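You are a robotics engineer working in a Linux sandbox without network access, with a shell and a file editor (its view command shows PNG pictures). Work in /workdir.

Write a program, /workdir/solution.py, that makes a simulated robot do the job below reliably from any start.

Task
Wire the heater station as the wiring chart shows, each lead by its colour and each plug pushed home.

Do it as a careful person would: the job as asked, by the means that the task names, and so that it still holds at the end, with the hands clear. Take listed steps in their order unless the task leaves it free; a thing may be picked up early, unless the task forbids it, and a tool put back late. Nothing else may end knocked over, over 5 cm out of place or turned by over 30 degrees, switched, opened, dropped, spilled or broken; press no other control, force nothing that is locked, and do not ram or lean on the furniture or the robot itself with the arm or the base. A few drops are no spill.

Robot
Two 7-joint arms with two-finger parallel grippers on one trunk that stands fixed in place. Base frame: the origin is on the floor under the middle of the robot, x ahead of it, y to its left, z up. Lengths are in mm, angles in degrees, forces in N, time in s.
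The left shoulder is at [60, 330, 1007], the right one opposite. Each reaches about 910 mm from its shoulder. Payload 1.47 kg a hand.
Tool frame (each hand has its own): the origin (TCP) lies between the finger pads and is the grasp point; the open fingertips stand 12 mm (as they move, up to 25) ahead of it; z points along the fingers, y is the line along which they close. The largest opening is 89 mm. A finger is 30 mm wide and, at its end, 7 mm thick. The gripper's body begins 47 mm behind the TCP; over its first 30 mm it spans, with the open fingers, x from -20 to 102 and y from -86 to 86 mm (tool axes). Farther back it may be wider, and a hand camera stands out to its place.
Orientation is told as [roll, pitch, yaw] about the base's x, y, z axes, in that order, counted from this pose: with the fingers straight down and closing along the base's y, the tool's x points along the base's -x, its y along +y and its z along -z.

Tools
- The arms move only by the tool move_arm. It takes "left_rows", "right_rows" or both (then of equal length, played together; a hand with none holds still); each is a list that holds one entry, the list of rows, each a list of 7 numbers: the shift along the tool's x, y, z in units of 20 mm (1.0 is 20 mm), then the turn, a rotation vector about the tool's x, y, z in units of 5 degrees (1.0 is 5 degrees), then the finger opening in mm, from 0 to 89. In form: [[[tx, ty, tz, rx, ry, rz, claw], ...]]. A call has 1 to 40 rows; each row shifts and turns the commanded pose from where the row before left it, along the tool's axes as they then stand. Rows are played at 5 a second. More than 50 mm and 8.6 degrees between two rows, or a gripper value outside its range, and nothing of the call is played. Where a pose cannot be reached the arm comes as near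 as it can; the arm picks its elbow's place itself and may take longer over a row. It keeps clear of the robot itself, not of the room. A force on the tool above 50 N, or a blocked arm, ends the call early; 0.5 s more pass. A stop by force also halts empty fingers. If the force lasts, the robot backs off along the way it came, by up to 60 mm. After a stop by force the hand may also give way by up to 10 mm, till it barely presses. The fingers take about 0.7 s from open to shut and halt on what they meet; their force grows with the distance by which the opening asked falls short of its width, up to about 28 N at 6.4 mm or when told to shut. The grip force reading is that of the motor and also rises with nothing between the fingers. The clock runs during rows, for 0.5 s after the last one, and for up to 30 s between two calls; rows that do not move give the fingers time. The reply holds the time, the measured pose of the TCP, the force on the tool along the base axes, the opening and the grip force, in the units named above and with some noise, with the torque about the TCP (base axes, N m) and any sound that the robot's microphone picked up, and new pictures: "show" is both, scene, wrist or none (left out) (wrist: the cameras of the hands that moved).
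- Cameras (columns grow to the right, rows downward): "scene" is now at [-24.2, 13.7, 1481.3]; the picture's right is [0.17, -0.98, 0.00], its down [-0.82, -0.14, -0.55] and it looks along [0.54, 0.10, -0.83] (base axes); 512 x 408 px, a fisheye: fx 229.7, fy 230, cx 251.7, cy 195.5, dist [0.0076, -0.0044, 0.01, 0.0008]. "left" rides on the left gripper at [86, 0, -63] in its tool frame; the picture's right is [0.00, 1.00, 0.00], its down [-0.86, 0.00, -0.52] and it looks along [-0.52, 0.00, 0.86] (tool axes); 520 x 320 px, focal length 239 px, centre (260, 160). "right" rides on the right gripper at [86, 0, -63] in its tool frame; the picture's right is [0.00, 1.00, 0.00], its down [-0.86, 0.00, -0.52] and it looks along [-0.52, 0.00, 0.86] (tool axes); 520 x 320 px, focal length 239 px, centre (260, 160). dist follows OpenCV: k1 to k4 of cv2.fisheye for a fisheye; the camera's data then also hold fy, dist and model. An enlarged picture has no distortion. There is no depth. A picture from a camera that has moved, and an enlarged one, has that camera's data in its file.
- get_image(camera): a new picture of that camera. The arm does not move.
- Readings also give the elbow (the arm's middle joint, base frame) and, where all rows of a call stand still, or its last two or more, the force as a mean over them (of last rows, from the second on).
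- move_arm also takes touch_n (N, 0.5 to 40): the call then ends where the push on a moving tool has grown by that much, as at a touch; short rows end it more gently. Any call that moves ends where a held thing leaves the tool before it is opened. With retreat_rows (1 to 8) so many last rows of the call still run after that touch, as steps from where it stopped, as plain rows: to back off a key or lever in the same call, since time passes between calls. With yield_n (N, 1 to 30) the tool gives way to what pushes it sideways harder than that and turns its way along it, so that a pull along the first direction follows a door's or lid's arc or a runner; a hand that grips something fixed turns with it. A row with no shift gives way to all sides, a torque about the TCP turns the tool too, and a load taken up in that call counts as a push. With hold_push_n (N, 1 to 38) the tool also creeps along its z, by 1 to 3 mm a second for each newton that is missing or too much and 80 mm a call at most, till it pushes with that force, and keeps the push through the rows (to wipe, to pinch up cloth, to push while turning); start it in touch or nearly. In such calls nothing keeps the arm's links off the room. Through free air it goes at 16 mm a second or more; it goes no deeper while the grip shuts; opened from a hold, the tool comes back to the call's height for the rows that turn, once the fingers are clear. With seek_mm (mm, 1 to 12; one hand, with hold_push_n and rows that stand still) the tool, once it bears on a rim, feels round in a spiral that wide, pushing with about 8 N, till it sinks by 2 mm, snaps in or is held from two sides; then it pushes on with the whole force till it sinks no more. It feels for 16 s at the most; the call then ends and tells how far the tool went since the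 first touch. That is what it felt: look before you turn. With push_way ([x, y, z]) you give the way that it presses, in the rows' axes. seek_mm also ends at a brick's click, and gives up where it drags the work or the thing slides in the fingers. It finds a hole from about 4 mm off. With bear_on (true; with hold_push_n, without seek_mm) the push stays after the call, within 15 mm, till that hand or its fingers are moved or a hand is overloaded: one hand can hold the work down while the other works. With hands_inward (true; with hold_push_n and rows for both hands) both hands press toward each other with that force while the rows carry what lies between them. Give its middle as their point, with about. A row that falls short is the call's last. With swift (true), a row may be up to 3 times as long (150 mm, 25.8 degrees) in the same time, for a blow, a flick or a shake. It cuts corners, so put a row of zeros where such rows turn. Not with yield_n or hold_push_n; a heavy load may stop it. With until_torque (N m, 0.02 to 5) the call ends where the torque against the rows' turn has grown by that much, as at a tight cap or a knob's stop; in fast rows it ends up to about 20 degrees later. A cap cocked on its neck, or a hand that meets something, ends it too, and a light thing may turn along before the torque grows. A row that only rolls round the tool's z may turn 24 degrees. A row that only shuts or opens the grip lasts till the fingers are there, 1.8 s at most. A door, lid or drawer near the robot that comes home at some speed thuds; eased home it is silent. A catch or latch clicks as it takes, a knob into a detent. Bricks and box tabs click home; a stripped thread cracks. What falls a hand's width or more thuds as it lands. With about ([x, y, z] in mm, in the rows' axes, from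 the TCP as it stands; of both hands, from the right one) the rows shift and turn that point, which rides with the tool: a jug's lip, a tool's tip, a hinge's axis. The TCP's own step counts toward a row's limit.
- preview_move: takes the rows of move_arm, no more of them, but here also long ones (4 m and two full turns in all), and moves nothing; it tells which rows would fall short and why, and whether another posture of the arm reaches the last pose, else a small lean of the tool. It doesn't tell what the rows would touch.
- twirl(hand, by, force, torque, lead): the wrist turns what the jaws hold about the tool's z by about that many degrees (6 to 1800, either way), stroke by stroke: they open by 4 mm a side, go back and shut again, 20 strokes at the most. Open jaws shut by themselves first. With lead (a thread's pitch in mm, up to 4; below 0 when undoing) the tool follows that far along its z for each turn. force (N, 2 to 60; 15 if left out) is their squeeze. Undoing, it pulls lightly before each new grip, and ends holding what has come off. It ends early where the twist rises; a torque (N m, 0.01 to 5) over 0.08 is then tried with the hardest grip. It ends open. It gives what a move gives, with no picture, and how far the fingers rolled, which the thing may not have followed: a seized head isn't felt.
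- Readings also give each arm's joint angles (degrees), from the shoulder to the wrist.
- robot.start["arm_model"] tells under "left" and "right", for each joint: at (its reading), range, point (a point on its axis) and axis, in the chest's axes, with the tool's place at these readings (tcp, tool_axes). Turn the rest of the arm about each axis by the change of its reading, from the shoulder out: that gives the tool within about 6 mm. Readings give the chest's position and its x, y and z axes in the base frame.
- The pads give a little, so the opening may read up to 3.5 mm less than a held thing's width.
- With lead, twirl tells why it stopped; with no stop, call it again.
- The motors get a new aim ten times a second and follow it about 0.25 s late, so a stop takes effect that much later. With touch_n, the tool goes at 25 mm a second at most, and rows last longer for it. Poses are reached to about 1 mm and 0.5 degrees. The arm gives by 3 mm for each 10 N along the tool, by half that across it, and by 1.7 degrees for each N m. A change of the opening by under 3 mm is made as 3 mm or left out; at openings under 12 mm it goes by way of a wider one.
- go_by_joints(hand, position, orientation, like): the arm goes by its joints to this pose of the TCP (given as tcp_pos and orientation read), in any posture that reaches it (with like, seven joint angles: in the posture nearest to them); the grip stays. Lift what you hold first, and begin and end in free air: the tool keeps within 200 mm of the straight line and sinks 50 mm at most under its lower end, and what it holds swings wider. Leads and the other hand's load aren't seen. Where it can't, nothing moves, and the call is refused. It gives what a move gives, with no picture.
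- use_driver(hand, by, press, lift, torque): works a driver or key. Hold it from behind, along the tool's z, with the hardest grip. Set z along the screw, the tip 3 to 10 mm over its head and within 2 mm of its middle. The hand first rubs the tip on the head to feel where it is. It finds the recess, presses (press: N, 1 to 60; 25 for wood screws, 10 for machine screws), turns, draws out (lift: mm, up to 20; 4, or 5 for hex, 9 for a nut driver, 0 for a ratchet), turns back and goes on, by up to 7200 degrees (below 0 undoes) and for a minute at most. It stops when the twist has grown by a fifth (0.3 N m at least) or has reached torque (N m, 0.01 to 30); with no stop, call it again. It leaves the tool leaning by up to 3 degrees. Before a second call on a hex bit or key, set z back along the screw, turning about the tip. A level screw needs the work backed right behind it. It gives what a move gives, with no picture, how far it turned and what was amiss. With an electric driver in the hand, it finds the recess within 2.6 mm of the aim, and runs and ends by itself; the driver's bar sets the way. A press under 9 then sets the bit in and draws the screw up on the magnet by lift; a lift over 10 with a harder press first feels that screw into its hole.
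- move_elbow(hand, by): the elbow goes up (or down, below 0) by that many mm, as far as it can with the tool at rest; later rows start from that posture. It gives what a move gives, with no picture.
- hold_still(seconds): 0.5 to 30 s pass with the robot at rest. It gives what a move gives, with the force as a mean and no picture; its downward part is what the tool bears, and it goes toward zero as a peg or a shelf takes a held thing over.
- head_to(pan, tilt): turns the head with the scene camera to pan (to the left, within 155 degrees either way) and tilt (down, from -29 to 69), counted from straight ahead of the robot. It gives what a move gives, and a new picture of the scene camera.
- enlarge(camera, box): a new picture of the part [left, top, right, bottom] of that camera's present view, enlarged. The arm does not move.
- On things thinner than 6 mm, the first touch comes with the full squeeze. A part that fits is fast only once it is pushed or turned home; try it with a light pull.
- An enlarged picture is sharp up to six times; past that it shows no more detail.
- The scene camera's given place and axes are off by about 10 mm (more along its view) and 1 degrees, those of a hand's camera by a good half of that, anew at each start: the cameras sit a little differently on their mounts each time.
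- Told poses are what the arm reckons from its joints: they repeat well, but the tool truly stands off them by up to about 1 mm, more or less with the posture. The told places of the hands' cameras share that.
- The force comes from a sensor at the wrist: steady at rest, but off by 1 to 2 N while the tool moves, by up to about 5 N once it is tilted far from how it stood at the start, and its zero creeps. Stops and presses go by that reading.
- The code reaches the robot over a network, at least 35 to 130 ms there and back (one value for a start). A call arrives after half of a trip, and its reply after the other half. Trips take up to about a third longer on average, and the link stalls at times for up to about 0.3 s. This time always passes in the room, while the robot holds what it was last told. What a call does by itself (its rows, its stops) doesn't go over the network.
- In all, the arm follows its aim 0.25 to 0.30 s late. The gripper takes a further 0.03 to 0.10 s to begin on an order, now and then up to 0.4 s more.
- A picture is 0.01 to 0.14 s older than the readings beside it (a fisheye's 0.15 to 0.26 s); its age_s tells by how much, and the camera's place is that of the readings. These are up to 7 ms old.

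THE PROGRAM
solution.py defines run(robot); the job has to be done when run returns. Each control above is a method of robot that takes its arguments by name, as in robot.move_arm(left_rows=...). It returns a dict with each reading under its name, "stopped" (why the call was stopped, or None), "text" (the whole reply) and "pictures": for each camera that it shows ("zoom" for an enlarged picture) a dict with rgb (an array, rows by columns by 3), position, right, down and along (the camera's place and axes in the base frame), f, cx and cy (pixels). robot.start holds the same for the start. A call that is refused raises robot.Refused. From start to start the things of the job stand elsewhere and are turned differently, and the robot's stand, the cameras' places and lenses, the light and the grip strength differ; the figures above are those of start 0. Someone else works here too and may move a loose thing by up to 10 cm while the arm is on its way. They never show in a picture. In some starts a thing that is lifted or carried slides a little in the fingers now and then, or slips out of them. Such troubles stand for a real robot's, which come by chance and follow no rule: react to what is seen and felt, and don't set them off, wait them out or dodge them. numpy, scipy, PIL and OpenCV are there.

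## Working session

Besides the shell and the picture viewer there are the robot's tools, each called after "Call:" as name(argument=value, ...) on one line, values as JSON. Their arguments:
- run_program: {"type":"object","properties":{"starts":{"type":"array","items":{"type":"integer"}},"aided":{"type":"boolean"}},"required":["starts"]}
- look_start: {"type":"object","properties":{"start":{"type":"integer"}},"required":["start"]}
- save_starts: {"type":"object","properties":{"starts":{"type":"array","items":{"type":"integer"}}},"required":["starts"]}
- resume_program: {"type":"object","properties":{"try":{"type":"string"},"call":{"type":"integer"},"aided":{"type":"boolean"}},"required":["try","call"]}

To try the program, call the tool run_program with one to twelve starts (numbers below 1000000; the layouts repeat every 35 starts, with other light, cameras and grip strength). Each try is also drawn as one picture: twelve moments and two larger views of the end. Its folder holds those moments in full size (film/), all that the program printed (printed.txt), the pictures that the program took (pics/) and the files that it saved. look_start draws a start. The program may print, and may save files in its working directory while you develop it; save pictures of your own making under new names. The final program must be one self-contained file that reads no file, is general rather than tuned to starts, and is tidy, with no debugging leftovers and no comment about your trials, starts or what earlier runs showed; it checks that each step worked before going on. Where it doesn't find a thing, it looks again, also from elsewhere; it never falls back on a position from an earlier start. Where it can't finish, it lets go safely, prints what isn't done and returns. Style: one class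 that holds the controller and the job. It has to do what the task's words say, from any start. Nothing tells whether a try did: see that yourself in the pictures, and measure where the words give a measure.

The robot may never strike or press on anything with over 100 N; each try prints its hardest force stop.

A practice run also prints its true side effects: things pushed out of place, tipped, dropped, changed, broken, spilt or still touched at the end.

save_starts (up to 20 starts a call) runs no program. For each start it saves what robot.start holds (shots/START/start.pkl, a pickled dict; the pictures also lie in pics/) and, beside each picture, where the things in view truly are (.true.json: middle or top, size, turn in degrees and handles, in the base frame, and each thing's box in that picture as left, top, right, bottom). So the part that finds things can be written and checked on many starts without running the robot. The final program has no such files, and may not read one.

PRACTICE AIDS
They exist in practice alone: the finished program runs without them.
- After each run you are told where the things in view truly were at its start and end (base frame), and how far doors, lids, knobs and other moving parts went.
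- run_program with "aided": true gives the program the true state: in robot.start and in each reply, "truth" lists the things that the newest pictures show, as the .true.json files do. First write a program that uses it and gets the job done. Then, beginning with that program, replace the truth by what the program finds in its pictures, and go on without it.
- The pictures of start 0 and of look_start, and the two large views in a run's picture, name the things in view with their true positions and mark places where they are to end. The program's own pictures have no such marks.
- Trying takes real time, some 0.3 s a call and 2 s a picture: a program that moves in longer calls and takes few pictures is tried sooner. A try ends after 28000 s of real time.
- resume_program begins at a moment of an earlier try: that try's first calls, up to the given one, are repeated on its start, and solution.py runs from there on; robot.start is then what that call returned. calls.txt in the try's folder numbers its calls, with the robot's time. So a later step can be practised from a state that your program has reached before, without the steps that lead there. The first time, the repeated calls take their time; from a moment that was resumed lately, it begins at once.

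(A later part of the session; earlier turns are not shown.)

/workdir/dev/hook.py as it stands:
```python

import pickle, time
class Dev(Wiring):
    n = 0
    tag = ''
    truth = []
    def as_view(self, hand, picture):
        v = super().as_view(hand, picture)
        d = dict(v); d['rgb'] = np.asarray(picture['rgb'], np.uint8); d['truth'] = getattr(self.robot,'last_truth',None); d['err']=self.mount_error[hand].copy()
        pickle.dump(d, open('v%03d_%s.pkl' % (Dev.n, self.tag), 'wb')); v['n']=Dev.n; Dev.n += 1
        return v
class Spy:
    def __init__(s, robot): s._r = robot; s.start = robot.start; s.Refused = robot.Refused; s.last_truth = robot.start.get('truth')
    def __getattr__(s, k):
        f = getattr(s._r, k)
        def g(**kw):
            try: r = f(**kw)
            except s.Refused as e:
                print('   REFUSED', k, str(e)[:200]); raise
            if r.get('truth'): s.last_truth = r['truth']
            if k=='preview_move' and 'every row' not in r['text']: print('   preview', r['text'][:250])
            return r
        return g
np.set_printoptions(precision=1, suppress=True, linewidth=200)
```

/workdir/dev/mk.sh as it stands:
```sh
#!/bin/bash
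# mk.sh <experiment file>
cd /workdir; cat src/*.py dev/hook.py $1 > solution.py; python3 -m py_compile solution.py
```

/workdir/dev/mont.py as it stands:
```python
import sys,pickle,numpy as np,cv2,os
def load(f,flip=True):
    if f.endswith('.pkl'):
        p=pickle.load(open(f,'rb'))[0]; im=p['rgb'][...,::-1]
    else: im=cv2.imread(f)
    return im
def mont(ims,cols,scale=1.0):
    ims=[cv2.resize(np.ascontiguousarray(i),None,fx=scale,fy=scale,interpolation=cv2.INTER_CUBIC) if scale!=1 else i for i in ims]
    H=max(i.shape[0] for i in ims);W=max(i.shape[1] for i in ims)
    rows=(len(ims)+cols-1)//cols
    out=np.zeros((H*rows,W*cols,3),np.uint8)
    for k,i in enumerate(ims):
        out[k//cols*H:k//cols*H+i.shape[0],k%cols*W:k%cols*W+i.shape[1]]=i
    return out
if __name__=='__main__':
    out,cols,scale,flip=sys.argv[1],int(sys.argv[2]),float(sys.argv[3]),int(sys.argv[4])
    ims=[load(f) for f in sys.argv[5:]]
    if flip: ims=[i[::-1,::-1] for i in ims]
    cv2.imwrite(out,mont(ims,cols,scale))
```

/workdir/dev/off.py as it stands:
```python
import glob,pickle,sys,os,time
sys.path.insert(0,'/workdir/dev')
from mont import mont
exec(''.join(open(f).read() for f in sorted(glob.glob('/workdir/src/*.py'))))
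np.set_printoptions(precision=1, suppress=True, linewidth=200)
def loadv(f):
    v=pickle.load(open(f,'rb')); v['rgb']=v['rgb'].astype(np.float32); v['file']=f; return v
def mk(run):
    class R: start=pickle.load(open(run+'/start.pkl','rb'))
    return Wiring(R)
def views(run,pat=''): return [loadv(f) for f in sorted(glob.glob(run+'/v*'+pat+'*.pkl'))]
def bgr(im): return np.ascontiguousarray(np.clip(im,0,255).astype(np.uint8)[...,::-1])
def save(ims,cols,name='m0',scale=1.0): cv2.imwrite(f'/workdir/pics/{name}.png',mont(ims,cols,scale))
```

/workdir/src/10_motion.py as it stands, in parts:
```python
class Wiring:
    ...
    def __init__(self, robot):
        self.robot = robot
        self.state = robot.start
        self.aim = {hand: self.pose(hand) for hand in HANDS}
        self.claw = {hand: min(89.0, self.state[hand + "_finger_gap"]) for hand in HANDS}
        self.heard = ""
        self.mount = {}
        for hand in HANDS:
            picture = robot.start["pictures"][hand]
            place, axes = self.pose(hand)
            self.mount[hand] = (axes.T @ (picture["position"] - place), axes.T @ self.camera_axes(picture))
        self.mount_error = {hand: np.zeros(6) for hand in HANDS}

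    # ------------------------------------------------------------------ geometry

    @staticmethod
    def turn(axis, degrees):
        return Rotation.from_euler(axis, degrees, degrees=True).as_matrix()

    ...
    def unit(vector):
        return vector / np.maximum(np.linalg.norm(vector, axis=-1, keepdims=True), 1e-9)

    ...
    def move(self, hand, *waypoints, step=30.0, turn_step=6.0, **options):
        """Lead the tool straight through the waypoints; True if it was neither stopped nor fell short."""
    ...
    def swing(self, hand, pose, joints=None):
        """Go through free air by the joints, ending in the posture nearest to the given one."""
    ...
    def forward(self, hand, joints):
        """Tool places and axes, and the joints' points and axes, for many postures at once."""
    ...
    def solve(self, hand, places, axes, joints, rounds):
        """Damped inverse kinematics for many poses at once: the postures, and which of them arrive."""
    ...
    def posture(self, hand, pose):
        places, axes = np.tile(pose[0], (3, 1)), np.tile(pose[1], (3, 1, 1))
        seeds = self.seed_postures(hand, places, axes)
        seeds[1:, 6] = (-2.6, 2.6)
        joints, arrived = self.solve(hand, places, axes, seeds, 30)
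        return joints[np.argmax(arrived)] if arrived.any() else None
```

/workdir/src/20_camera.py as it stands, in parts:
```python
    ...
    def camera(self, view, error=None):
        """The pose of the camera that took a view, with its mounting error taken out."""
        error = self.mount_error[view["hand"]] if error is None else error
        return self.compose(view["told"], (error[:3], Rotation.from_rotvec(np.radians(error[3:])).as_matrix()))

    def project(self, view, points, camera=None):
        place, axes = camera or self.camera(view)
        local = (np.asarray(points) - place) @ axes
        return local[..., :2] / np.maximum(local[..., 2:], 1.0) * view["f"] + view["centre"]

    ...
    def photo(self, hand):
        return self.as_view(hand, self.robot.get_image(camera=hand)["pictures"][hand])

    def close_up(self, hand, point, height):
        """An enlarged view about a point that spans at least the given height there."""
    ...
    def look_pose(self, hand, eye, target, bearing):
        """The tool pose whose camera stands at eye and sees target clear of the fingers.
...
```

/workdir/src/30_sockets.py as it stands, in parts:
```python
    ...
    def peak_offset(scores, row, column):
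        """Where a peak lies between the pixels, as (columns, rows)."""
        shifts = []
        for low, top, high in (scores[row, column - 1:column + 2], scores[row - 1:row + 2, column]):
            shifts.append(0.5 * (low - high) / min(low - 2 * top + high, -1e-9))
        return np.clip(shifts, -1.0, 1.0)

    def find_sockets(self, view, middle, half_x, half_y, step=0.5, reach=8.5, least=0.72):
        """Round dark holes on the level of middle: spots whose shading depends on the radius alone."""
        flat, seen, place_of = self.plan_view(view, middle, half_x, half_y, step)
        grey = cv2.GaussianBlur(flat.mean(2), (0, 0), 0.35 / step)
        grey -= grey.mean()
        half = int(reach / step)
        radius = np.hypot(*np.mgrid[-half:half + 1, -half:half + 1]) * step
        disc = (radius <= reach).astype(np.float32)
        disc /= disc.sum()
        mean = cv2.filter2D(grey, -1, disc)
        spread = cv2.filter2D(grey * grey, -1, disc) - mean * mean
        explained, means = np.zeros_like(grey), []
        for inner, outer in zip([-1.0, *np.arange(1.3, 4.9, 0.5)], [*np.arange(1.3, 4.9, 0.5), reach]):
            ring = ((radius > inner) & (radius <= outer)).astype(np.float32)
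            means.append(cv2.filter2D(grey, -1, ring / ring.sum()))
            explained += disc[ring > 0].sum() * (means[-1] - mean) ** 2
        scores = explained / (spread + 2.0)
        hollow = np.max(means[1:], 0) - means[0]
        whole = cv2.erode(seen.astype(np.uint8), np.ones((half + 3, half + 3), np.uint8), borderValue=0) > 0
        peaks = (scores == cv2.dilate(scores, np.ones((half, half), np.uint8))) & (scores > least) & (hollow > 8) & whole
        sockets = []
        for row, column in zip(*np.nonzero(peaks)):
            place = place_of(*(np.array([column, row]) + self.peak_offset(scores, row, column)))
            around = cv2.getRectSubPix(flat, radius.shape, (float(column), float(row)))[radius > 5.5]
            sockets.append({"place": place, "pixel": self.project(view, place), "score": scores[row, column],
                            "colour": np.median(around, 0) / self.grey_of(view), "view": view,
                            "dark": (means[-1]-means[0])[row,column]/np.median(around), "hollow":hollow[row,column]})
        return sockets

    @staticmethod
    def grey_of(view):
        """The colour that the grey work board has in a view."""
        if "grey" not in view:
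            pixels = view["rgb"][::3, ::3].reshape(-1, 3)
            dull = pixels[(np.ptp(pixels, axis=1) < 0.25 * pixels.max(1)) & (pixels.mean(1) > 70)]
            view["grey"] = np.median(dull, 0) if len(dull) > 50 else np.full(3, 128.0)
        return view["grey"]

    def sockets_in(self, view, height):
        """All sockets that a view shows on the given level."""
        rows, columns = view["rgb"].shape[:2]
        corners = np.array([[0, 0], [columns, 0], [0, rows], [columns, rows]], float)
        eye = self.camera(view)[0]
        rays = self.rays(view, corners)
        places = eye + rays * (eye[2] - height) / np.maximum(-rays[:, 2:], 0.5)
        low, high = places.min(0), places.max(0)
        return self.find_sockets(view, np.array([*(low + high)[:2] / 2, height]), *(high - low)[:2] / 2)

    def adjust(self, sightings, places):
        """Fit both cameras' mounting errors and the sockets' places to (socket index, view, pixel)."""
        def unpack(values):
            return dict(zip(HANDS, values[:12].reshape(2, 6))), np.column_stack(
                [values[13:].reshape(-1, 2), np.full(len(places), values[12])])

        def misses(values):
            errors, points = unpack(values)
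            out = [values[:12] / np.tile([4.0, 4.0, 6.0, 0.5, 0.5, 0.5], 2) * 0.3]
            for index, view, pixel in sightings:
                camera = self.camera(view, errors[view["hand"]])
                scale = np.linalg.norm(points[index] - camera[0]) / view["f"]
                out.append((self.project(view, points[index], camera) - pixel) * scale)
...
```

```bash
cd /workdir && cat > src/00_head.py <<'E'
"""Wire the heater station: five leads, ten plugs, as the wiring chart shows.

Lengths are in mm and angles in degrees unless a name says otherwise.  A pose is a pair
(position, rotation matrix) in the base frame.  A plug's own frame has its origin in the middle
of the face that carries the pin, and x along the pin.  A socket is named (device, number), the
sockets of a device being counted from the left.
"""
import itertools

import cv2
import numpy as np
from scipy import ndimage, optimize
from scipy.spatial import cKDTree
from scipy.spatial.transform import Rotation

HANDS = ("left", "right")
SIDE = {"left": 1.0, "right": -1.0}
UP = np.array([0.0, 0.0, 1.0])
TOOL_DOWN = np.diag([-1.0, 1.0, -1.0])

# Each device: the colour of its top over that of the board, how many sockets it has, its case
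# (x, y, half depth, half width) and what stands on it (x, y, radius, height), from its sockets' middle.
DEVICES = {
    "jar warmer": ((1.50, 1.47, 1.37), 1, (28, 15, 60, 43), (50, 15, 32, 5)),
    "power supply": ((0.86, 0.87, 0.88), 2, (28, 0, 60, 43), None),
    "controller": ((0.38, 0.38, 0.38), 4, (28, 0, 60, 80), (63, -37, 13, 13)),
    "coil stand": ((0.79, 0.55, 0.37), 1, (-8, -28, 28, 50), (-5, -58, 19, 51)),
    "heat probe": ((0.46, 0.92, 0.98), 1, (-8, -28, 28, 50), (-5, -58, 17, 59)),
    "wand dock": ((0.54, 0.42, 0.75), 1, (28, -15, 60, 35), (58, -15, 11, 76)),
}
CASE_HEIGHT = 40.0

# Each lead: the hues of its colour (none for white), the length of its pins and of its cord.
LEADS = {
    "red": ((-14, 11), 10.0, 250.0),
    "white": (None, 10.0, 250.0),
    "green": ((105, 162), 14.0, 250.0),
    "yellow": ((43, 66), 10.0, 290.0),
    "blue": ((205, 242), 10.0, 290.0),
}
PLUG_LENGTH, PLUG_HALF, PLUG_ROUNDING, SLEEVE_END = 24.0, 6.5, 2.3, 34.0
FINGER_TIP, FINGER_HALF = 24.5, 15.0

E
python3 - <<'E'
s=open('/workdir/src/10_motion.py').read()
s=s.replace('''        self.mount_error = {hand: np.zeros(6) for hand in HANDS}
''','''        self.mount_error = {hand: np.zeros(6) for hand in HANDS}
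        self.level = self.pose("left")[0][2] - 250.0
        self.sockets = {}
        self.facing = {}
        self.filled = {}
        self.cords = {}
''').replace("self.level = self.pose(\"left\")[0][2] - 250.0","self.level = 790.0")
open('/workdir/src/10_motion.py','w').write(s)
s=open('/workdir/src/30_sockets.py').read()
a=s.index('        sockets = []\n        for row, column')
s=s[:a]+'''        sockets = []
        for row, column in zip(*np.nonzero(peaks)):
            place = place_of(*(np.array([column, row]) + self.peak_offset(scores, row, column)))
            around = cv2.getRectSubPix(flat, radius.shape, (float(column), float(row)))[radius > 5.5]
            sockets.append({"place": place, "pixel": self.project(view, place), "score": scores[row, column],
                            "device": self.device_of(np.median(around, 0) / self.grey_of(view)), "view": view})
        return sorted(sockets, key=lambda socket: -socket["score"])

    @staticmethod
    def grey_of(view):
        """The colour that the grey work board has in a view."""
        if "grey" not in view:
            pixels = view["rgb"][::3, ::3].reshape(-1, 3)
            dull = pixels[(np.ptp(pixels, axis=1) < 0.25 * pixels.max(1)) & (pixels.mean(1) > 70)]
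            view["grey"] = np.median(dull, 0) if len(dull) > 50 else np.full(3, 128.0)
        return view["grey"]

    @staticmethod
    def device_of(colour):
        def unlikeness(device):
            ratio = np.log(np.maximum(colour, 0.01) / DEVICES[device][0])
            return np.hypot(ratio.mean(), 3.0 * ratio.std())
        return min(DEVICES, key=unlikeness)

    def sockets_in(self, view):
        """All open sockets that a view shows, the clearest first."""
        rows, columns = view["rgb"].shape[:2]
        eye = self.camera(view)[0]
        rays = self.rays(view, np.array([[0, 0], [columns, 0], [0, rows], [columns, rows]], float))
        places = eye + rays * (eye[2] - self.level) / np.maximum(-rays[:, 2:], 0.5)
        low, high = places.min(0), places.max(0)
        return self.find_sockets(view, np.array([*(low + high)[:2] / 2, self.level]), *(high - low)[:2] / 2)

    def name_sockets(self, found):
        """Name the sockets of every device whose open sockets are all among those found."""
        named = {}
        for device, (_, count, _, _) in DEVICES.items():
            names = [(device, number) for number in range(count) if (device, number) not in self.filled]
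            holes = []
            for socket in sorted(found, key=lambda socket: -socket["score"]):
                if socket["device"] == device and socket["score"] > 0.78 \\
                        and all(np.linalg.norm(socket["place"] - other) > 15 for other in holes):
                    holes.append(socket["place"])
            holes = sorted(holes[:len(names)], key=lambda place: -place[1])
            gaps = np.linalg.norm(np.diff(holes, axis=0), axis=1) if len(holes) > 1 else []
            if len(holes) == len(names) and np.allclose(gaps, 39.0 * np.diff([name[1] for name in names]), atol=6):
                named.update(zip(names, holes))
        return named

    def sightings(self, found, known):
        """Pair found sockets with the known sockets next to them."""
        return [(name, socket) for socket in found for name, place in known.items()
                if socket["device"] == name[0] and np.linalg.norm(socket["place"] - place) < 18]

    def adjust(self, sightings):
        """Fit both cameras' mounting errors and the sockets' places to the sightings."""
        names = list(self.sockets)
        which = [names.index(name) for name, _ in sightings]
        views = [socket["view"] for _, socket in sightings]
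        hands = [HANDS.index(view["hand"]) for view in views]
        eyes, axes = (np.array([view["told"][part] for view in views]) for part in (0, 1))
        slopes = np.array([(socket["pixel"] - view["centre"]) / view["f"] for (_, socket), view in zip(sightings, views)])
        guess = np.concatenate([*(self.mount_error[hand] for hand in HANDS), [self.level],
                                *(place[:2] for place in self.sockets.values())])

        def unpack(values):
            return values[:12].reshape(2, 6), np.column_stack([values[13:].reshape(-1, 2), np.full(len(names), values[12])])

        def misses(values):
            errors, places = unpack(values)
            local = np.einsum("ni,nij->nj", places[which] - eyes, axes) - errors[hands, :3]
            local = Rotation.from_rotvec(np.radians(errors[hands, 3:])).apply(local, inverse=True)
            return np.concatenate([(local[:, :2] - slopes * local[:, 2:]).ravel(), 1e-3 * (values - guess),
                                   (errors * 0.3 / [4.0, 4.0, 6.0, 0.5, 0.5, 0.5]).ravel()])

        errors, places = unpack(optimize.least_squares(misses, guess, loss="soft_l1", f_scale=0.7).x)
        self.mount_error, self.sockets, self.level = dict(zip(HANDS, errors)), dict(zip(names, places)), places[0, 2]

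    def middle_of(self, device):
        return np.mean([place for name, place in self.sockets.items() if name[0] == device], 0)

    def set_facing(self):
        """The way that each device is turned: by its row of sockets, or else like the controller."""
        for device, (_, count, _, _) in DEVICES.items():
            first, last = ((device, 0), (device, count - 1)) if count > 1 else (("controller", 0), ("controller", 3))
            row = self.sockets[first] - self.sockets[last]
            self.facing[device] = self.turn("z", np.degrees(np.arctan2(-row[0], row[1])))

    def survey(self):
        """Find all sockets, and from them how the hand cameras really sit."""
        found, sightings = {hand: [] for hand in HANDS}, []
        total = sum(device[1] for device in DEVICES.values())
        for ahead, aside in ((690, 190), (570, 190), (790, 190), (640, 300), (740, 80)):
            for hand in HANDS:
                side = SIDE[hand]
                if self.look_from(hand, [min(ahead - 180, 560), side * max(aside, 190), self.level + 350],
                                  [ahead, side * (aside - 40), self.level]):
                    for across in (aside - 280, aside - 70, aside + 140):
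                        found[hand] += self.sockets_in(self.close_up(hand, np.array([ahead, side * across, self.level]), 230))
            named = {hand: self.name_sockets(found[hand]) for hand in HANDS}
            self.sockets = {**named["right"], **named["left"]}
            if len(self.sockets) == total:
                break
        else:
            self.sockets = {}
            return False
        for hand in HANDS:
            sightings += self.sightings(found[hand], {**self.sockets, **named[hand]})
        self.adjust(sightings)
        self.set_facing()
        for hand in HANDS:
            side = SIDE[hand]
            target = self.middle_of("controller") + [0, 70 * side, 0]
            self.make_way(hand)
            for eye, bearing in (((-130, -100 * side, 210), 55 * side), ((-70, 40 * side, 230), 180),
                                 ((-110, 150 * side, 200), -100 * side)):
                if self.look_from(hand, target + eye, target, bearing):
                    sightings += self.sightings(self.sockets_in(self.close_up(hand, target, 190)), self.sockets)
                    self.adjust(sightings)
        self.set_facing()
        return True

'''
s=s.replace("step=0.5, reach=8.5, least=0.72","step=0.5, reach=8.5").replace("scores > least","scores > 0.7")
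open('/workdir/src/30_sockets.py','w').write(s)
E
cat > src/40_room.py <<'E'
    # ------------------------------------------------------------------ keeping clear

    @staticmethod
    def hand_balls(gap):
        """Balls (x, y, z, radius; tool frame) that fill the hand at a finger opening."""
        half = gap / 2.0
        tip = FINGER_TIP if gap < 50 else 18.0
        balls = []
        for side in (-1.0, 1.0):
            balls += [(x, side * (half + y), tip, 0.0) for x in (-FINGER_HALF, FINGER_HALF) for y in (0.0, 7.0)]
            balls += [(x, side * (half + 3.5), tip - z, 3.5) for x in (-11.5, -4, 4, 11.5) for z in (3.5, 11, 20, 30, 40)]
            balls += [(x, side * (half + 7), tip - z, 6.0) for x in (-6, 6) for z in (16, 27, 38)]
            balls += [(0, side * (half + 14 + share * (32 - 0.2 * half)), -18 - 24 * share, 11.0) for share in (0, 0.5, 1)]
            balls += [(x, side * y, -58, 10.0) for x in (-13, 13) for y in (15, 45)]
            balls += [(0, side * 30, -75, 26.0), (0, side * 22, -108, 31.0), (0, side * 8, -145, 37.0)]
        balls += [(0, 0, -190, 42.0), (0, 0, -235, 48.0), (-42, 0, -104, 26.0), (96, 0, -85, 20.0)]
        balls += [(50, 0, -113, 8.0), (65, 0, -104, 8.0), (80, 0, -95, 8.0)]
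        return np.array(balls)

    @staticmethod
    def to_block(local, half):
        beyond = np.abs(local) - half
        return np.linalg.norm(np.maximum(beyond, 0), axis=-1) + np.minimum(beyond.max(-1), 0)

    def to_post(self, points, foot, radius, height):
        local = points - foot
        return self.to_block(np.stack([np.hypot(local[..., 0], local[..., 1]), local[..., 2]], -1), [radius, height])

    def to_solids(self, points, board=True):
        """How far points are from the board, the devices, the seated plugs and the chart."""
        distance = points[..., 2] - (self.level - CASE_HEIGHT) if board else np.full(points.shape[:-1], 1e3)
        for device, axes in self.facing.items():
            _, _, case, post = DEVICES[device]
            local = (points - self.middle_of(device)) @ axes
            distance = np.minimum(distance, self.to_block(local - [*case[:2], -CASE_HEIGHT], [*case[2:], CASE_HEIGHT]))
            if post:
                distance = np.minimum(distance, self.to_post(local, [*post[:2], 0], *post[2:]))
        for name in self.filled:
            distance = np.minimum(distance, self.to_post(points, self.sockets[name], 7.5, SLEEVE_END))
        if self.chart:
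            distance = np.minimum(distance, self.to_block((points - self.chart[0]) @ self.chart[1], self.chart[2]))
        return distance

    def hand_room(self, poses, gap, distance):
        """The least distance of the hand at each pose, by a function that gives it for points."""
        balls = self.hand_balls(gap)
        places, axes = np.array([pose[0] for pose in poses]), np.array([pose[1] for pose in poses])
        return (distance(places[:, None] + balls[:, :3] @ axes.transpose(0, 2, 1)) - balls[:, 3]).min(1)

    def arm_room(self, hand, joints):
        """The least distance of the forearm and wrist from the solids, in each posture."""
        points = self.forward(hand, joints)[2]
        elbow, wrist = points[:, 3, None], points[:, 5, None]
        line = elbow + np.linspace(0, 1, 6)[:, None] * (wrist - elbow)
        return self.to_solids(line).min(1) - 60.0

    def to_cords(self, *colours):
        """A function that gives the distance of points from the leads as they were last seen."""
        clouds = [cloud for colour, cloud in self.cords.items() if len(cloud) and (not colours or colour in colours)]
        return self.to_cloud(np.vstack(clouds) if clouds else np.zeros((0, 3)))

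    @staticmethod
    def to_cloud(cloud):
        tree = cKDTree(np.vstack([cloud, np.zeros(3)]))
        return lambda points: np.minimum(tree.query(points, distance_upper_bound=90.0)[0], 90.0)

    def swing_room(self, hand, start, end):
        """The least room that the hand has while the joints go evenly from one posture to another."""
        joints = start + np.linspace(0, 1, 25)[:, None] * (end - start)
        poses, cords = list(zip(*self.forward(hand, joints)[:2])), self.to_cords()
        return min(self.hand_room(poses, self.claw[hand], lambda points: np.minimum(self.to_solids(points), cords(points))).min(),
                   self.arm_room(hand, joints).min())

    def travel(self, hand, pose, joints=None):
        """Bring the empty hand to a pose through free air, by way of higher poses if need be."""
        joints = self.posture(hand, pose) if joints is None else joints
        if joints is None:
            return False
        start, now = self.aim[hand], self.joints(hand)
        for lift in (0.0, 140.0, 200.0, 260.0):
            ends = [(place + UP * max(0.0, self.level + lift - place[2]), axes) for place, axes in (start, pose)]
            postures, arrived = self.solve(hand, np.array([end[0] for end in ends]), np.array([end[1] for end in ends]),
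                                           np.array([now, joints]), 12)
            if not arrived.all() or self.swing_room(hand, *postures) < 20:
                continue
            if ends[0][0][2] > start[0][2] + 1 and not self.move(hand, ends[0], touch_n=6):
                return False
            if not self.swing(hand, ends[1], postures[1]):
                return False
            return ends[1][0][2] < pose[0][2] + 1 or self.move(hand, pose, touch_n=6)
        return False

    def look_from(self, hand, eye, target, bearing=None):
        """Bring a hand's camera to eye, looking at target."""
        eye, target = np.asarray(eye, float), np.asarray(target, float)
        bearing = np.degrees(np.arctan2(*(target - eye)[1::-1])) if bearing is None else bearing
        for change in (0, 35, -35, 70, -70, 120, -120):
            pose = self.look_pose(hand, eye, target, bearing + change)
            if self.hand_room([pose], self.claw[hand], self.to_solids)[0] > 35 and self.travel(hand, pose):
                return True
        return False

    def park(self, hand):
        pose = (np.array([380.0, 400.0 * SIDE[hand], self.level + 290]), self.turn("z", 90 * SIDE[hand]) @ TOOL_DOWN)
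        return np.linalg.norm(self.aim[hand][0] - pose[0]) < 20 or self.travel(hand, pose)

    def make_way(self, hand):
        """Park the other hand."""
        return self.park(HANDS[1 - HANDS.index(hand)])

E
cat > src/50_plugs.py <<'E'
    # ------------------------------------------------------------------ leads and plugs

    @staticmethod
    def ramp(values, low, high):
        return np.clip((values - low) / (high - low), 0.0, 1.0)

    def lead_mask(self, view, colour):
        """How much each pixel of a view looks like a lead of this colour, from 0 to 1."""
        if colour not in view:
            rgb = cv2.GaussianBlur(view["rgb"], (0, 0), 0.6 if view["f"] < 700 else 1.2)
            strength = np.ptp(rgb, axis=2) / (rgb.max(2) + 25.0)
            hues = LEADS[colour][0]
            if hues:
                off = np.abs((cv2.cvtColor(rgb, cv2.COLOR_RGB2HSV)[..., 0] - np.mean(hues) + 180) % 360 - 180)
                mask = self.ramp(strength, 0.15, 0.5) * self.ramp(off - np.ptp(hues) / 2, 3.0, -3.0)
            else:
                light = rgb[..., :2].mean(2)
                width = int(24.0 * view["f"] / view["range"]) | 1
                ground = cv2.blur(cv2.morphologyEx(light, cv2.MORPH_OPEN, np.ones((width, width), np.uint8)), (5, 5))
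                mask = self.ramp(light / np.maximum(ground, 0.8 * self.grey_of(view).mean()), 1.08, 1.4) \
                    * self.ramp(strength, 0.3, 0.2)
            view[colour] = mask.astype(np.float32)
        return view[colour]

    @staticmethod
    def sample(image, pixels):
        return ndimage.map_coordinates(image, np.moveaxis(pixels[..., ::-1], -1, 0), order=1, prefilter=False)

    def look_round(self, hand, point, height=None):
        """Views of a point from four sides: whole pictures, or enlarged to span a height."""
        views = []
        for offset in ((-30, 170, 250), (-200, 70, 220), (-170, -110, 240), (0, -130, 280)):
            for pull in (0.0, 60.0, 120.0):
                eye = point + np.multiply(offset, (1, SIDE[hand], 1))
                eye[:2] += pull * self.unit(np.array([60.0, 330.0 * SIDE[hand]]) - eye[:2])
                if self.look_from(hand, eye, point):
                    views.append(self.close_up(hand, point, height) if height else self.photo(hand))
                    views[-1]["range"] = np.linalg.norm(point - eye)
                    break
        return views

    def trace_leads(self, views, around):
        """Note where the leads run: the places that show a lead's colour in at least three views."""
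        low = np.array([around[0] - 200, around[1] - 270, self.level - CASE_HEIGHT + 2])
        size = np.array([400.0, 540.0, 250.0])
        grid = np.mgrid[tuple(slice(start, start + length, 3.0) for start, length in zip(low, size))]
        grid = grid.reshape(3, -1).T.astype(np.float32)
        marks = []
        for view in views:
            bits = sum(cv2.dilate((self.lead_mask(view, colour) > 0.5).astype(np.uint8), np.ones((3, 3), np.uint8)) << bit
                       for bit, colour in enumerate(LEADS))
            bits = np.pad(bits, 1)
            columns, rows = np.clip(np.rint(self.project(view, grid)) + 1, 0, np.array(bits.shape[::-1]) - 1).astype(int).T
            marks.append(bits[rows, columns])
        marks = np.array(marks)
        likely = np.count_nonzero(marks, axis=0) >= 3
        grid, marks = grid[likely], marks[:, likely]
        in_air = self.to_solids(grid, board=False) > 4
        for bit, colour in enumerate(LEADS):
            old = self.cords.get(colour, np.zeros((0, 3)))
            outside = np.any((old < low) | (old > low + size), axis=1)
            self.cords[colour] = np.vstack([old[outside], grid[in_air & (((marks >> bit) & 1).sum(0) >= 3)]])

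    def thick_spots(self, views, colour):
        """Places where a lead is as thick as a plug, the thickest first."""
        cloud = self.cords[colour]
        if len(cloud) == 0:
            return []
        radii = []
        for view in views:
            inside = cv2.distanceTransform((self.lead_mask(view, colour) > 0.5).astype(np.uint8), cv2.DIST_L2, 5)
            depth = (cloud - self.camera(view)[0]) @ self.camera(view)[1][:, 2]
            radii.append(np.minimum(self.sample(inside, self.project(view, cloud)) * depth / view["f"], 7.5))
        radius = np.sort(radii, 0)[-3:].mean(0) * 0.7 + np.mean(radii, 0) * 0.3
        spots = []
        while radius.max() > 3.6 and len(spots) < 6:
            spots.append(cloud[radius.argmax()])
            radius[np.linalg.norm(cloud - spots[-1], axis=1) < 22] = 0
        return spots

    def plug_axes(self, pin):
        """Axes of a plug whose pin points a given way, with one face as nearly up as can be."""
        across = self.unit(np.cross(UP + [1e-3, 0, 0], pin))
        return np.column_stack([pin, across, np.cross(pin, across)])

    def rough_plugs(self, views, colour, spot):
        """The few ways in which a plug about a thick spot best fills the lead's colour."""
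        turns = np.arange(400) + 0.5
        rise, bearing = 1 - turns / 200, turns * 2.399963
        pins = np.column_stack([np.sqrt(1 - rise ** 2) * np.cos(bearing), np.sqrt(1 - rise ** 2) * np.sin(bearing), rise])
        pins, fronts = np.tile(pins, (3, 1)), np.vstack([spot + reach * pins for reach in (7.0, 12.0, 17.0)])
        probes = np.array([(x, y, 1.0) for x in (-3, -9, -15, -21) for y in (-4.5, 0, 4.5)]
                          + [(x, 0, 2.0) for x in (-27, -31, -35, -39)]
                          + [(x, y, -0.8) for x in (-3, -9, -15, -21) for y in (-11, 11)]
                          + [(x, y, -1.0) for x in (-31, -36) for y in (-6, 6)]
                          + [(x, y, -1.5) for x in (6, 10) for y in (-4, 4)])
        scores = 0.0
        for view in views:
            sideways = self.unit(np.cross(pins, spot - self.camera(view)[0]))
            points = fronts[:, None] + probes[:, :1] * pins[:, None] + probes[:, 1:2] * sideways[:, None]
            scores = scores + self.sample(self.lead_mask(view, colour), self.project(view, points)) @ probes[:, 2]
        guesses = []
        for _ in range(3):
            best = scores.argmax()
            guesses.append((fronts[best], self.plug_axes(pins[best])))
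            scores[pins @ pins[best] > 0.85] = -np.inf
        return guesses

    def outline(self, view, plug):
        """Points of a plug's outline as a view sees it, and the outward normals there."""
        eye = self.camera(view)[0]
        inner = PLUG_HALF - PLUG_ROUNDING
        corners = np.array(list(itertools.product((PLUG_ROUNDING - PLUG_LENGTH, -PLUG_ROUNDING), (-inner, inner), (-inner, inner))))
        balls, ways = [], []
        for first, second in itertools.combinations(corners, 2):
            if np.count_nonzero(first - second) == 1:
                shares = np.linspace(0, 1, 10 if first[0] != second[0] else 5)
                balls += [(*(first + share * (second - first)), PLUG_ROUNDING) for share in shares]
                ways += [second - first] * len(shares)
        of_body = len(balls)
        balls += [(x, 0, 0, np.interp(-x, (PLUG_LENGTH, SLEEVE_END), (3.7, 3.0))) for x in (-26.0, -28.0, -30.0, -32.0)]
        ways += [(1.0, 0.0, 0.0)] * 4
        balls, ways, corners = np.array(balls), self.unit(np.array(ways) @ plug[1].T), plug[0] + corners @ plug[1].T
        centres = plug[0] + balls[:, :3] @ plug[1].T
        normals = np.cross(ways, self.unit(centres - eye))
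        sideways_on = np.tile(np.linalg.norm(normals, axis=1) > 0.3, 2)
        normals, body = self.unit(np.vstack([normals, -normals])), np.tile(np.arange(len(balls)) < of_body, 2)
        centres = np.vstack([centres, centres])
        points = centres + np.tile(balls[:, 3:], (2, 1)) * normals
        bounding = body & ((normals @ (corners - eye).T).max(1) < 0.02)
        beside_body = ((points - eye) @ normals[bounding].T).max(1) > PLUG_ROUNDING + 1.0
        keep = (bounding | (~body & beside_body)) & sideways_on
        return points[keep], normals[keep]

    def edge_shifts(self, view, colour, points, normals, reach):
        """How far out along each normal the lead's colour ends, and how clearly."""
        shifts = np.arange(-reach - 1.5, reach + 1.51, 0.1)
        profile = self.sample(self.lead_mask(view, colour), self.project(view, points[:, None] + shifts[:, None] * normals[:, None]))
        blur = max(0.3, 0.7 * np.linalg.norm(points[0] - self.camera(view)[0]) / view["f"])
        fall = -ndimage.gaussian_filter1d(profile, blur * 10, axis=1, order=1, mode="nearest")[:, 15:-15] * blur * 35
        best = (fall * (1 - 0.3 * (shifts[15:-15] / reach) ** 2)).argmax(1)
        within = (best > 0) & (best < fall.shape[1] - 1)
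        return shifts[15:-15][best], self.ramp(fall[np.arange(len(best)), best], 0.15, 0.5) * within

    def fit_plug(self, views, colour, plug, doubt=(30, 30, 30, 60, 60, 60), reaches=(5, 4, 3, 2.5, 2, 1.5, 1.5, 1.2)):
        """Fit a plug's outline to the views.  Gives the pose and the share of the outline that fits.

        doubt says how far the given pose may be off, along and about the plug's own axes."""
        start, slides = plug, np.zeros((len(views), 3))
        firmness = 1 / np.concatenate([doubt[:3], np.radians(doubt[3:]), np.full(slides.size, 0.6 if len(views) > 1 else 1e-3)])
        middle = np.array([-PLUG_LENGTH / 2, 0.0, 0.0])
        for reach in reaches:
            centre = plug[0] + plug[1] @ middle
            so_far = np.concatenate([(centre - start[0]) @ start[1] - middle,
                                     Rotation.from_matrix(start[1].T @ plug[1]).as_rotvec(), slides.ravel()])
            terms, wanted, fits = [np.diag(firmness)], [-so_far * firmness], []
            for index, view in enumerate(views):
                points, normals = self.outline(view, plug)
                shifts, clearness = self.edge_shifts(view, colour, points + slides[index], normals, reach)
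                weights = np.sqrt(clearness) / np.hypot(1.0, shifts / (0.35 * reach)) / 0.6
                term = np.zeros((len(points), len(firmness)))
                term[:, :3], term[:, 3:6] = normals @ start[1], np.cross(points - centre, normals) @ plug[1]
                term[:, 6 + 3 * index:9 + 3 * index] = normals
                terms.append(term * weights[:, None])
                wanted.append(shifts * weights)
                fits.append(np.mean(clearness * np.exp(-(shifts / 0.9) ** 2)))
            change = np.linalg.lstsq(np.vstack(terms), np.concatenate(wanted), rcond=None)[0]
            axes = plug[1] @ Rotation.from_rotvec(change[3:6]).as_matrix()
            plug = (centre + start[1] @ change[:3] - axes @ middle, axes)
            slides += change[6:].reshape(-1, 3)
        return plug, float(np.mean(sorted(fits)[-3:]))

    def best_plug(self, views, colour, spot):
        fits = [self.fit_plug(views, colour, (place, axes @ self.turn("x", roll)))
                for place, axes in self.rough_plugs(views, colour, spot) for roll in (0, 45)]
        return max(fits, key=lambda fit: fit[1])

E
sed -i 's/        self.cords = {}/        self.cords = {}\n        self.chart = None/' src/10_motion.py
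cat > dev/e6.py <<'E'
def run(robot):
    t0=time.time()
    w=Dev(Spy(robot)); pickle.dump(robot.start,open('start.pkl','wb'))
    w.tag='survey'; ok=w.survey(); print('survey',ok,w.state['clock'],w.level,w.mount_error,time.time()-t0,time.process_time())
    c=w.middle_of('controller'); w.chart=(c+[114+45+60,0,90-20],w.turn('y',20),np.array([60,215,145.]))
    for h in HANDS: w.park(h)
    r=robot.head_to(pan=np.degrees(np.arctan2(c[1],c[0]+150)),tilt=35); pickle.dump(r['pictures'],open('scene0.pkl','wb'))
    r=robot.enlarge(camera='scene',box=[166,130,346,274]); pickle.dump(r['pictures'],open('scene1.pkl','wb'))
    T=robot.start['truth']
    for h,lead in (('left','white'),('right','yellow')):
        w.make_way(h); w.tag='wide'+h
        p=np.array([t for t in T if t['name']==lead+' lead'][0]['centre'])+[50,0,20]
        print(h,len(w.look_round(h,p)),w.state['clock'],time.time()-t0)
        w.tag='zoom'+h
        p=np.array([t for t in T if t['name']==lead+' plug'][0]['centre'])
        print(h,len(w.look_round(h,p,90)),w.state['clock'],time.time()-t0)
    pickle.dump({k:getattr(w,k) for k in ('mount_error','level','sockets','facing','chart')},open('world.pkl','wb'))
E
dev/mk.sh dev/e6.py
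```

```text
(no output)
```

Call:
run_program(starts=[15,9,30], aided=true)

```text
start 15: the program ran to its end; ended at 156 s after 66 calls; force stops 0; side effects: none; picture: runs/011_start15/film.png
truly, at the start (base frame, mm): red lead middle [483.0, 71.0, 754.0]; red plug middle [485.0, 208.0, 757.0], turned 42.0 degrees; red plug middle [484.0, -66.0, 757.0], turned 135.0 degrees; white lead middle [440.0, 71.0, 754.0]; white plug middle [442.0, 208.0, 757.0], turned 42.0 degrees; white plug middle [441.0, -66.0, 757.0], turned 135.0 degrees; green lead middle [397.0, 71.0, 754.0]; green plug middle [399.0, 210.0, 757.0], turned 60.0 degrees; green plug middle [398.0, -68.0, 757.0], turned 118.0 degrees; yellow lead middle [474.0, -289.0, 754.0]; yellow plug middle [477.0, -152.0, 757.0], turned 24.0 degrees; yellow plug middle [477.0, -426.0, 757.0], turned 150.0 degrees; blue lead middle [416.0, -289.0, 754.0]; blue plug middle [419.0, -152.0, 757.0], turned 24.0 degrees; blue plug middle [419.0, -426.0, 757.0], turned 150.0 degrees; coil stand middle [564.0, -274.0, 796.0], turned -90.0 degrees
truly, at the end (base frame, mm): red lead middle [483.0, 71.0, 754.0]; red plug middle [485.0, 208.0, 757.0], turned 42.0 degrees; red plug middle [484.0, -66.0, 757.0], turned 135.0 degrees; white lead middle [440.0, 71.0, 754.0]; white plug middle [442.0, 208.0, 757.0], turned 42.0 degrees; white plug middle [441.0, -66.0, 757.0], turned 135.0 degrees; green lead middle [397.0, 71.0, 754.0]; green plug middle [399.0, 210.0, 757.0], turned 60.0 degrees; green plug middle [398.0, -68.0, 757.0], turned 118.0 degrees; yellow lead middle [474.0, -289.0, 754.0]; yellow plug middle [477.0, -152.0, 757.0], turned 24.0 degrees; yellow plug middle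 [477.0, -426.0, 757.0], turned 150.0 degrees; blue lead middle [416.0, -289.0, 754.0]; blue plug middle [419.0, -152.0, 757.0], turned 24.0 degrees; blue plug middle [419.0, -426.0, 757.0], turned 150.0 degrees; station controller middle [604.0, -109.0, 777.0], turned -90.0 degrees
survey True 87.7 790.8209558328368 {'left': array([-1.5,  0.4, -2.2,  0. , -0.1, -0.2]), 'right': array([ 3.2,  1. , -5.8,  1. , -0.4,  0.6])} 147.49448251724243 45.003230166
left 4 109.9 178.37471652030945
left 4 124.0 199.16364812850952
right 4 141.2 222.90557193756104
right 4 156.1 240.81273341178894

start 9: the program ran to its end; ended at 132 s after 58 calls; force stops 0; side effects: none; picture: runs/011_start9/film.png
truly, at the start (base frame, mm): red lead middle [577.0, 297.0, 754.0]; red plug middle [575.0, 434.0, 757.0], turned 44.0 degrees; red plug middle [582.0, 160.0, 757.0], turned 136.0 degrees; white lead middle [534.0, 296.0, 754.0]; white plug middle [532.0, 433.0, 757.0], turned 44.0 degrees; white plug middle [539.0, 159.0, 757.0], turned 136.0 degrees; green lead middle [491.0, 295.0, 754.0]; green plug middle [489.0, 434.0, 757.0], turned 61.0 degrees; green plug middle [496.0, 156.0, 757.0], turned 120.0 degrees; yellow lead middle [577.0, -63.0, 754.0]; yellow plug middle [577.0, 74.0, 757.0], turned 25.0 degrees; yellow plug middle [583.0, -200.0, 757.0], turned 151.0 degrees; blue lead middle [519.0, -64.0, 754.0]; blue plug middle [519.0, 72.0, 757.0], turned 25.0 degrees; blue plug middle [525.0, -201.0, 757.0], turned 151.0 degrees; coil stand middle [667.0, -46.0, 796.0], turned -89.0 degrees
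truly, at the end (base frame, mm): red lead middle [577.0, 297.0, 754.0]; red plug middle [575.0, 434.0, 757.0], turned 44.0 degrees; red plug middle [582.0, 160.0, 757.0], turned 136.0 degrees; white lead middle [534.0, 296.0, 754.0]; white plug middle [532.0, 433.0, 757.0], turned 44.0 degrees; white plug middle [539.0, 159.0, 757.0], turned 136.0 degrees; green lead middle [491.0, 295.0, 754.0]; green plug middle [489.0, 434.0, 757.0], turned 61.0 degrees; green plug middle [496.0, 156.0, 757.0], turned 120.0 degrees; yellow lead middle [577.0, -63.0, 754.0]; yellow plug middle [577.0, 74.0, 757.0], turned 25.0 degrees; yellow plug middle [583.0, -200.0, 757.0], turned 151.0 degrees; blue lead middle [519.0, -64.0, 754.0]; blue plug middle [519.0, 72.0, 757.0], turned 25.0 degrees; blue plug middle [525.0, -201.0, 757.0], turned 151.0 degrees; station controller middle [703.0, 120.0, 777.0], turned -89.0 degrees
survey True 64.1 791.4297729299573 {'left': array([0.5, 1. , 9. , 0.3, 0.7, 0.1]), 'right': array([-3.9,  1.3,  4.8, -0.1,  0.2, -0.3])} 104.24402713775635 26.966991131
left 4 86.4 139.0044548511505
left 4 99.7 157.99750137329102
right 4 116.4 179.72218346595764
right 4 131.5 201.8856337070465

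start 30: the program ran to its end; ended at 133 s after 58 calls; force stops 0; side effects: none; picture: runs/011_start30/film.png
truly, at the start (base frame, mm): red lead middle [627.0, 247.0, 754.0]; red plug middle [631.0, 384.0, 757.0], turned 42.0 degrees; red plug middle [626.0, 110.0, 757.0], turned 134.0 degrees; white lead middle [584.0, 248.0, 754.0]; white plug middle [588.0, 385.0, 757.0], turned 42.0 degrees; white plug middle [583.0, 111.0, 757.0], turned 134.0 degrees; green lead middle [541.0, 249.0, 754.0]; green plug middle [545.0, 388.0, 757.0], turned 59.0 degrees; green plug middle [540.0, 110.0, 757.0], turned 117.0 degrees; yellow lead middle [612.0, -113.0, 754.0]; yellow plug middle [617.0, 24.0, 757.0], turned 23.0 degrees; yellow plug middle [612.0, -249.0, 757.0], turned 149.0 degrees; blue lead middle [554.0, -112.0, 754.0]; blue plug middle [559.0, 25.0, 757.0], turned 23.0 degrees; blue plug middle [554.0, -248.0, 757.0], turned 149.0 degrees; power supply middle [748.0, 215.0, 771.0], turned -91.0 degrees
truly, at the end (base frame, mm): red lead middle [627.0, 247.0, 754.0]; red plug middle [631.0, 384.0, 757.0], turned 42.0 degrees; red plug middle [626.0, 110.0, 757.0], turned 134.0 degrees; white lead middle [584.0, 248.0, 754.0]; white plug middle [588.0, 385.0, 757.0], turned 42.0 degrees; white plug middle [583.0, 111.0, 757.0], turned 134.0 degrees; green lead middle [541.0, 249.0, 754.0]; green plug middle [545.0, 388.0, 757.0], turned 59.0 degrees; green plug middle [540.0, 110.0, 757.0], turned 117.0 degrees; yellow lead middle [612.0, -113.0, 754.0]; yellow plug middle [617.0, 24.0, 757.0], turned 23.0 degrees; yellow plug middle [612.0, -249.0, 757.0], turned 149.0 degrees; blue lead middle [554.0, -112.0, 754.0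]; blue plug middle [559.0, 25.0, 757.0], turned 23.0 degrees; blue plug middle [554.0, -248.0, 757.0], turned 149.0 degrees; station controller middle [745.0, 65.0, 777.0], turned -91.0 degrees
survey True 63.6 790.8750301690108 {'left': array([-7.2,  0.6, -4.7, -0. ,  0.4,  0.3]), 'right': array([-3.3, -2.1,  0.8,  0.5, -0. ,  0.4])} 102.08551549911499 30.461843252
left 4 86.2 137.24304127693176
left 4 99.8 155.87573790550232
right 4 117.1 178.5696737766266
right 4 132.6 201.0540807247162
```

```bash
cd /workdir && cat >> dev/off.py <<'E'

def world(run):
    w=mk(run); w.__dict__.update(pickle.load(open(run+'/world.pkl','rb'))); return w
def overlay(w,v,plug,size=130,span=70,mask=None):
    c=plug[0]-12*plug[1][:,0]; u=w.project(v,c); k=size/(span*v['f']/np.linalg.norm(c-w.camera(v)[0]))
    M=np.array([[k,0,size/2-k*u[0]],[0,k,size/2-k*u[1]]])
    src=bgr(v['rgb']) if mask is None else cv2.cvtColor((w.lead_mask(v,mask)*255).astype(np.uint8),cv2.COLOR_GRAY2BGR)
    im=cv2.warpAffine(src,M,(size,size),flags=cv2.INTER_CUBIC)
    for q in w.project(v,np.vstack([w.outline(v,plug)[0],plug[0]+10*plug[1][:,0]])):
        cv2.circle(im,tuple(np.rint((M@[*q,1])*8).astype(int)),5,(255,0,255),-1,cv2.LINE_AA,3)
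    return im
def desc(plug):
    a=plug[1][:,0]; c=plug[0]-12*a
    roll=np.degrees(np.arctan2(plug[1][2,1],plug[1][2,2])); roll=(roll+45)%90-45
    return 'c %s yaw %.1f pitch %.1f roll %.0f'%(c,np.degrees(np.arctan2(a[1],a[0])),np.degrees(np.arcsin(-a[2])),roll)
E
cat > /tmp/a.py <<'E'
exec(open('/workdir/dev/off.py').read())
ims=[]
for run in sorted(glob.glob('runs/011_*')):
    w=world(run)
    for h,cols in (('left',('red','white','green')),('right',('yellow','blue'))):
        V=views(run,'wide'+h)
        for v in V: v['range']=300.
        T=[t for v in V for t in v['truth']]
        p=np.array([t for t in T if t['name']==cols[1 if h=='left' else 0]+' lead'][0]['centre'])+[50,0,20]
        t0=time.time(); w.trace_leads(V,p); t1=time.time()
        print(run[-3:],h,{k:len(c) for k,c in w.cords.items()},'%.1f s'%(t1-t0))
        if run.endswith('15'): ims+=[bgr(v['rgb']) for v in V]
        for col in cols:
            tr=np.array([t['centre'] for t in T if t['name']==col+' plug'])
            for sp in w.thick_spots(V,col):
                t0=time.time(); plug,sc=w.best_plug(V,col,sp); c=plug[0]-(10 if col=='green' else 12)*plug[1][:,0]
                d=c-tr[np.linalg.norm(tr-c,axis=1).argmin()]
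                print('   ',col,'%.2f'%sc,desc(plug),'err',d,'%.1fs'%(time.time()-t0))
save(ims,4,scale=.75)
E
python3 /tmp/a.py
```

```text
t15 left {'red': 1288, 'white': 47971, 'green': 244, 'yellow': 29, 'blue': 232} 2.8 s
    red 0.85 c [485.2 -66.1 756.8] yaw -89.6 pitch 0.2 roll 10 err [ 1.2 -0.1 -0.2] 0.5s
    red 0.83 c [486.8 206.3 756.4] yaw 88.4 pitch 1.2 roll -5 err [ 1.8 -1.7 -0.6] 0.5s
    white 0.40 c [557.7 131.5 793.3] yaw -177.1 pitch 31.4 roll 32 err [115.7 -76.5  36.3] 0.4s
    white 0.30 c [588.3 132.  799.4] yaw 148.2 pitch -13.2 roll 8 err [146.3 -76.   42.4] 0.4s
    white 0.38 c [679.8 -99.7 826.4] yaw -35.3 pitch -29.0 roll 41 err [238.8 -33.7  69.4] 0.4s
    white 0.37 c [667.8 -84.7 832.9] yaw 108.9 pitch -36.9 roll 34 err [226.8 -18.7  75.9] 0.4s
    white 0.57 c [647.9 130.2 789.9] yaw 6.7 pitch 6.0 roll 5 err [205.9 -77.8  32.9] 0.5s
    white 0.32 c [547.3 147.4 825.9] yaw 101.6 pitch -60.9 roll -12 err [105.3 -60.6  68.9] 0.5s
t15 right {'red': 837, 'white': 82392, 'green': 218, 'yellow': 1507, 'blue': 1202} 2.2 s
    yellow 0.80 c [ 477.7 -153.7  757. ] yaw 89.7 pitch -1.9 roll -5 err [ 0.7 -1.7 -0. ] 0.4s
    yellow 0.79 c [ 476.6 -425.1  756.3] yaw -90.1 pitch 0.8 roll -5 err [-0.4  0.9 -0.7] 0.4s
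    blue 0.66 c [ 419.6 -153.7  757.2] yaw 90.3 pitch -2.4 roll 6 err [ 0.6 -1.7  0.2] 0.4s
t30 left {'red': 1289, 'white': 49674, 'green': 120, 'yellow': 0, 'blue': 276} 2.0 s
    red 0.84 c [625.4 110.8 757.1] yaw -90.0 pitch -0.1 roll 11 err [-0.6  0.8  0.1] 0.4s
    red 0.80 c [629.9 382.8 756.2] yaw 87.7 pitch 0.6 roll -13 err [-1.1 -1.2 -0.8] 0.4s
    white 0.22 c [717.7 309.4 799.4] yaw 79.6 pitch -62.1 roll 11 err [129.7 -75.6  42.4] 0.4s
    white 0.37 c [819.3 118.1 828.2] yaw 14.0 pitch 1.4 roll -27 err [236.3   7.1  71.2] 0.6s
    white 0.51 c [778.1 113.9 957.4] yaw 174.4 pitch 1.2 roll 6 err [195.1   2.9 200.4] 0.6s
    white 0.45 c [748.7 305.9 791.3] yaw 176.0 pitch -5.5 roll 27 err [160.7 -79.1  34.3] 0.7s
    white 0.31 c [695.1 317.7 815. ] yaw -98.4 pitch -66.7 roll -30 err [107.1 -67.3  58. ] 0.6s
    white 0.44 c [783.9  83.4 883.3] yaw -60.0 pitch 23.8 roll -24 err [200.9 -27.6 126.3] 0.4s
t30 right {'red': 913, 'white': 74854, 'green': 108, 'yellow': 1151, 'blue': 1355} 2.3 s
    yellow 0.80 c [ 611.6 -249.2  758.1] yaw -87.5 pitch 3.7 roll 30 err [-0.4 -0.2  1.1] 0.4s
    yellow 0.77 c [617.1  22.8 756.6] yaw 86.7 pitch 1.1 roll 45 err [ 0.1 -1.2 -0.4] 0.4s
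    blue 0.75 c [ 553.4 -247.8  759.2] yaw -88.8 pitch -0.6 roll 18 err [-0.6  0.2  2.2] 0.4s
    blue 0.63 c [558.6  22.4 757.7] yaw 87.9 pitch -3.3 roll 30 err [-0.4 -2.6  0.7] 0.4s
rt9 left {'red': 1149, 'white': 46466, 'green': 2, 'yellow': 0, 'blue': 103} 2.3 s
    red 0.83 c [580.8 161.  757.5] yaw -87.9 pitch 0.0 roll 8 err [-1.2  1.   0.5] 0.4s
    red 0.82 c [574.5 432.8 757. ] yaw 91.0 pitch -0.8 roll -22 err [-0.5 -1.2  0. ] 0.4s
    red 0.79 c [580.6 160.9 757.7] yaw -90.0 pitch -3.7 roll 19 err [-1.4  0.9  0.7] 0.5s
    white 0.32 c [660.6 359.7 796.1] yaw -102.4 pitch -29.3 roll 8 err [128.6 -73.3  39.1] 0.4s
    white 0.33 c [778.  167.5 827.7] yaw -91.1 pitch -4.5 roll 14 err [239.    8.5  70.7] 0.4s
    white 0.40 c [742.5 142.5 884.2] yaw -58.2 pitch 20.8 roll -38 err [203.5 -16.5 127.2] 0.5s
    white 0.54 c [791.1 324.5 765.5] yaw -167.9 pitch 45.9 roll 32 err [ 259.1 -108.5    8.5] 0.4s
    white 0.65 c [531.2 431.7 758.7] yaw 91.1 pitch -0.5 roll -2 err [-0.8 -1.3  1.7] 0.4s
    white 0.39 c [714.5 116.1 901.3] yaw -39.5 pitch -2.9 roll -6 err [175.5 -42.9 144.3] 0.4s
rt9 right {'red': 794, 'white': 85208, 'green': 0, 'yellow': 0, 'blue': 630} 2.7 s
```

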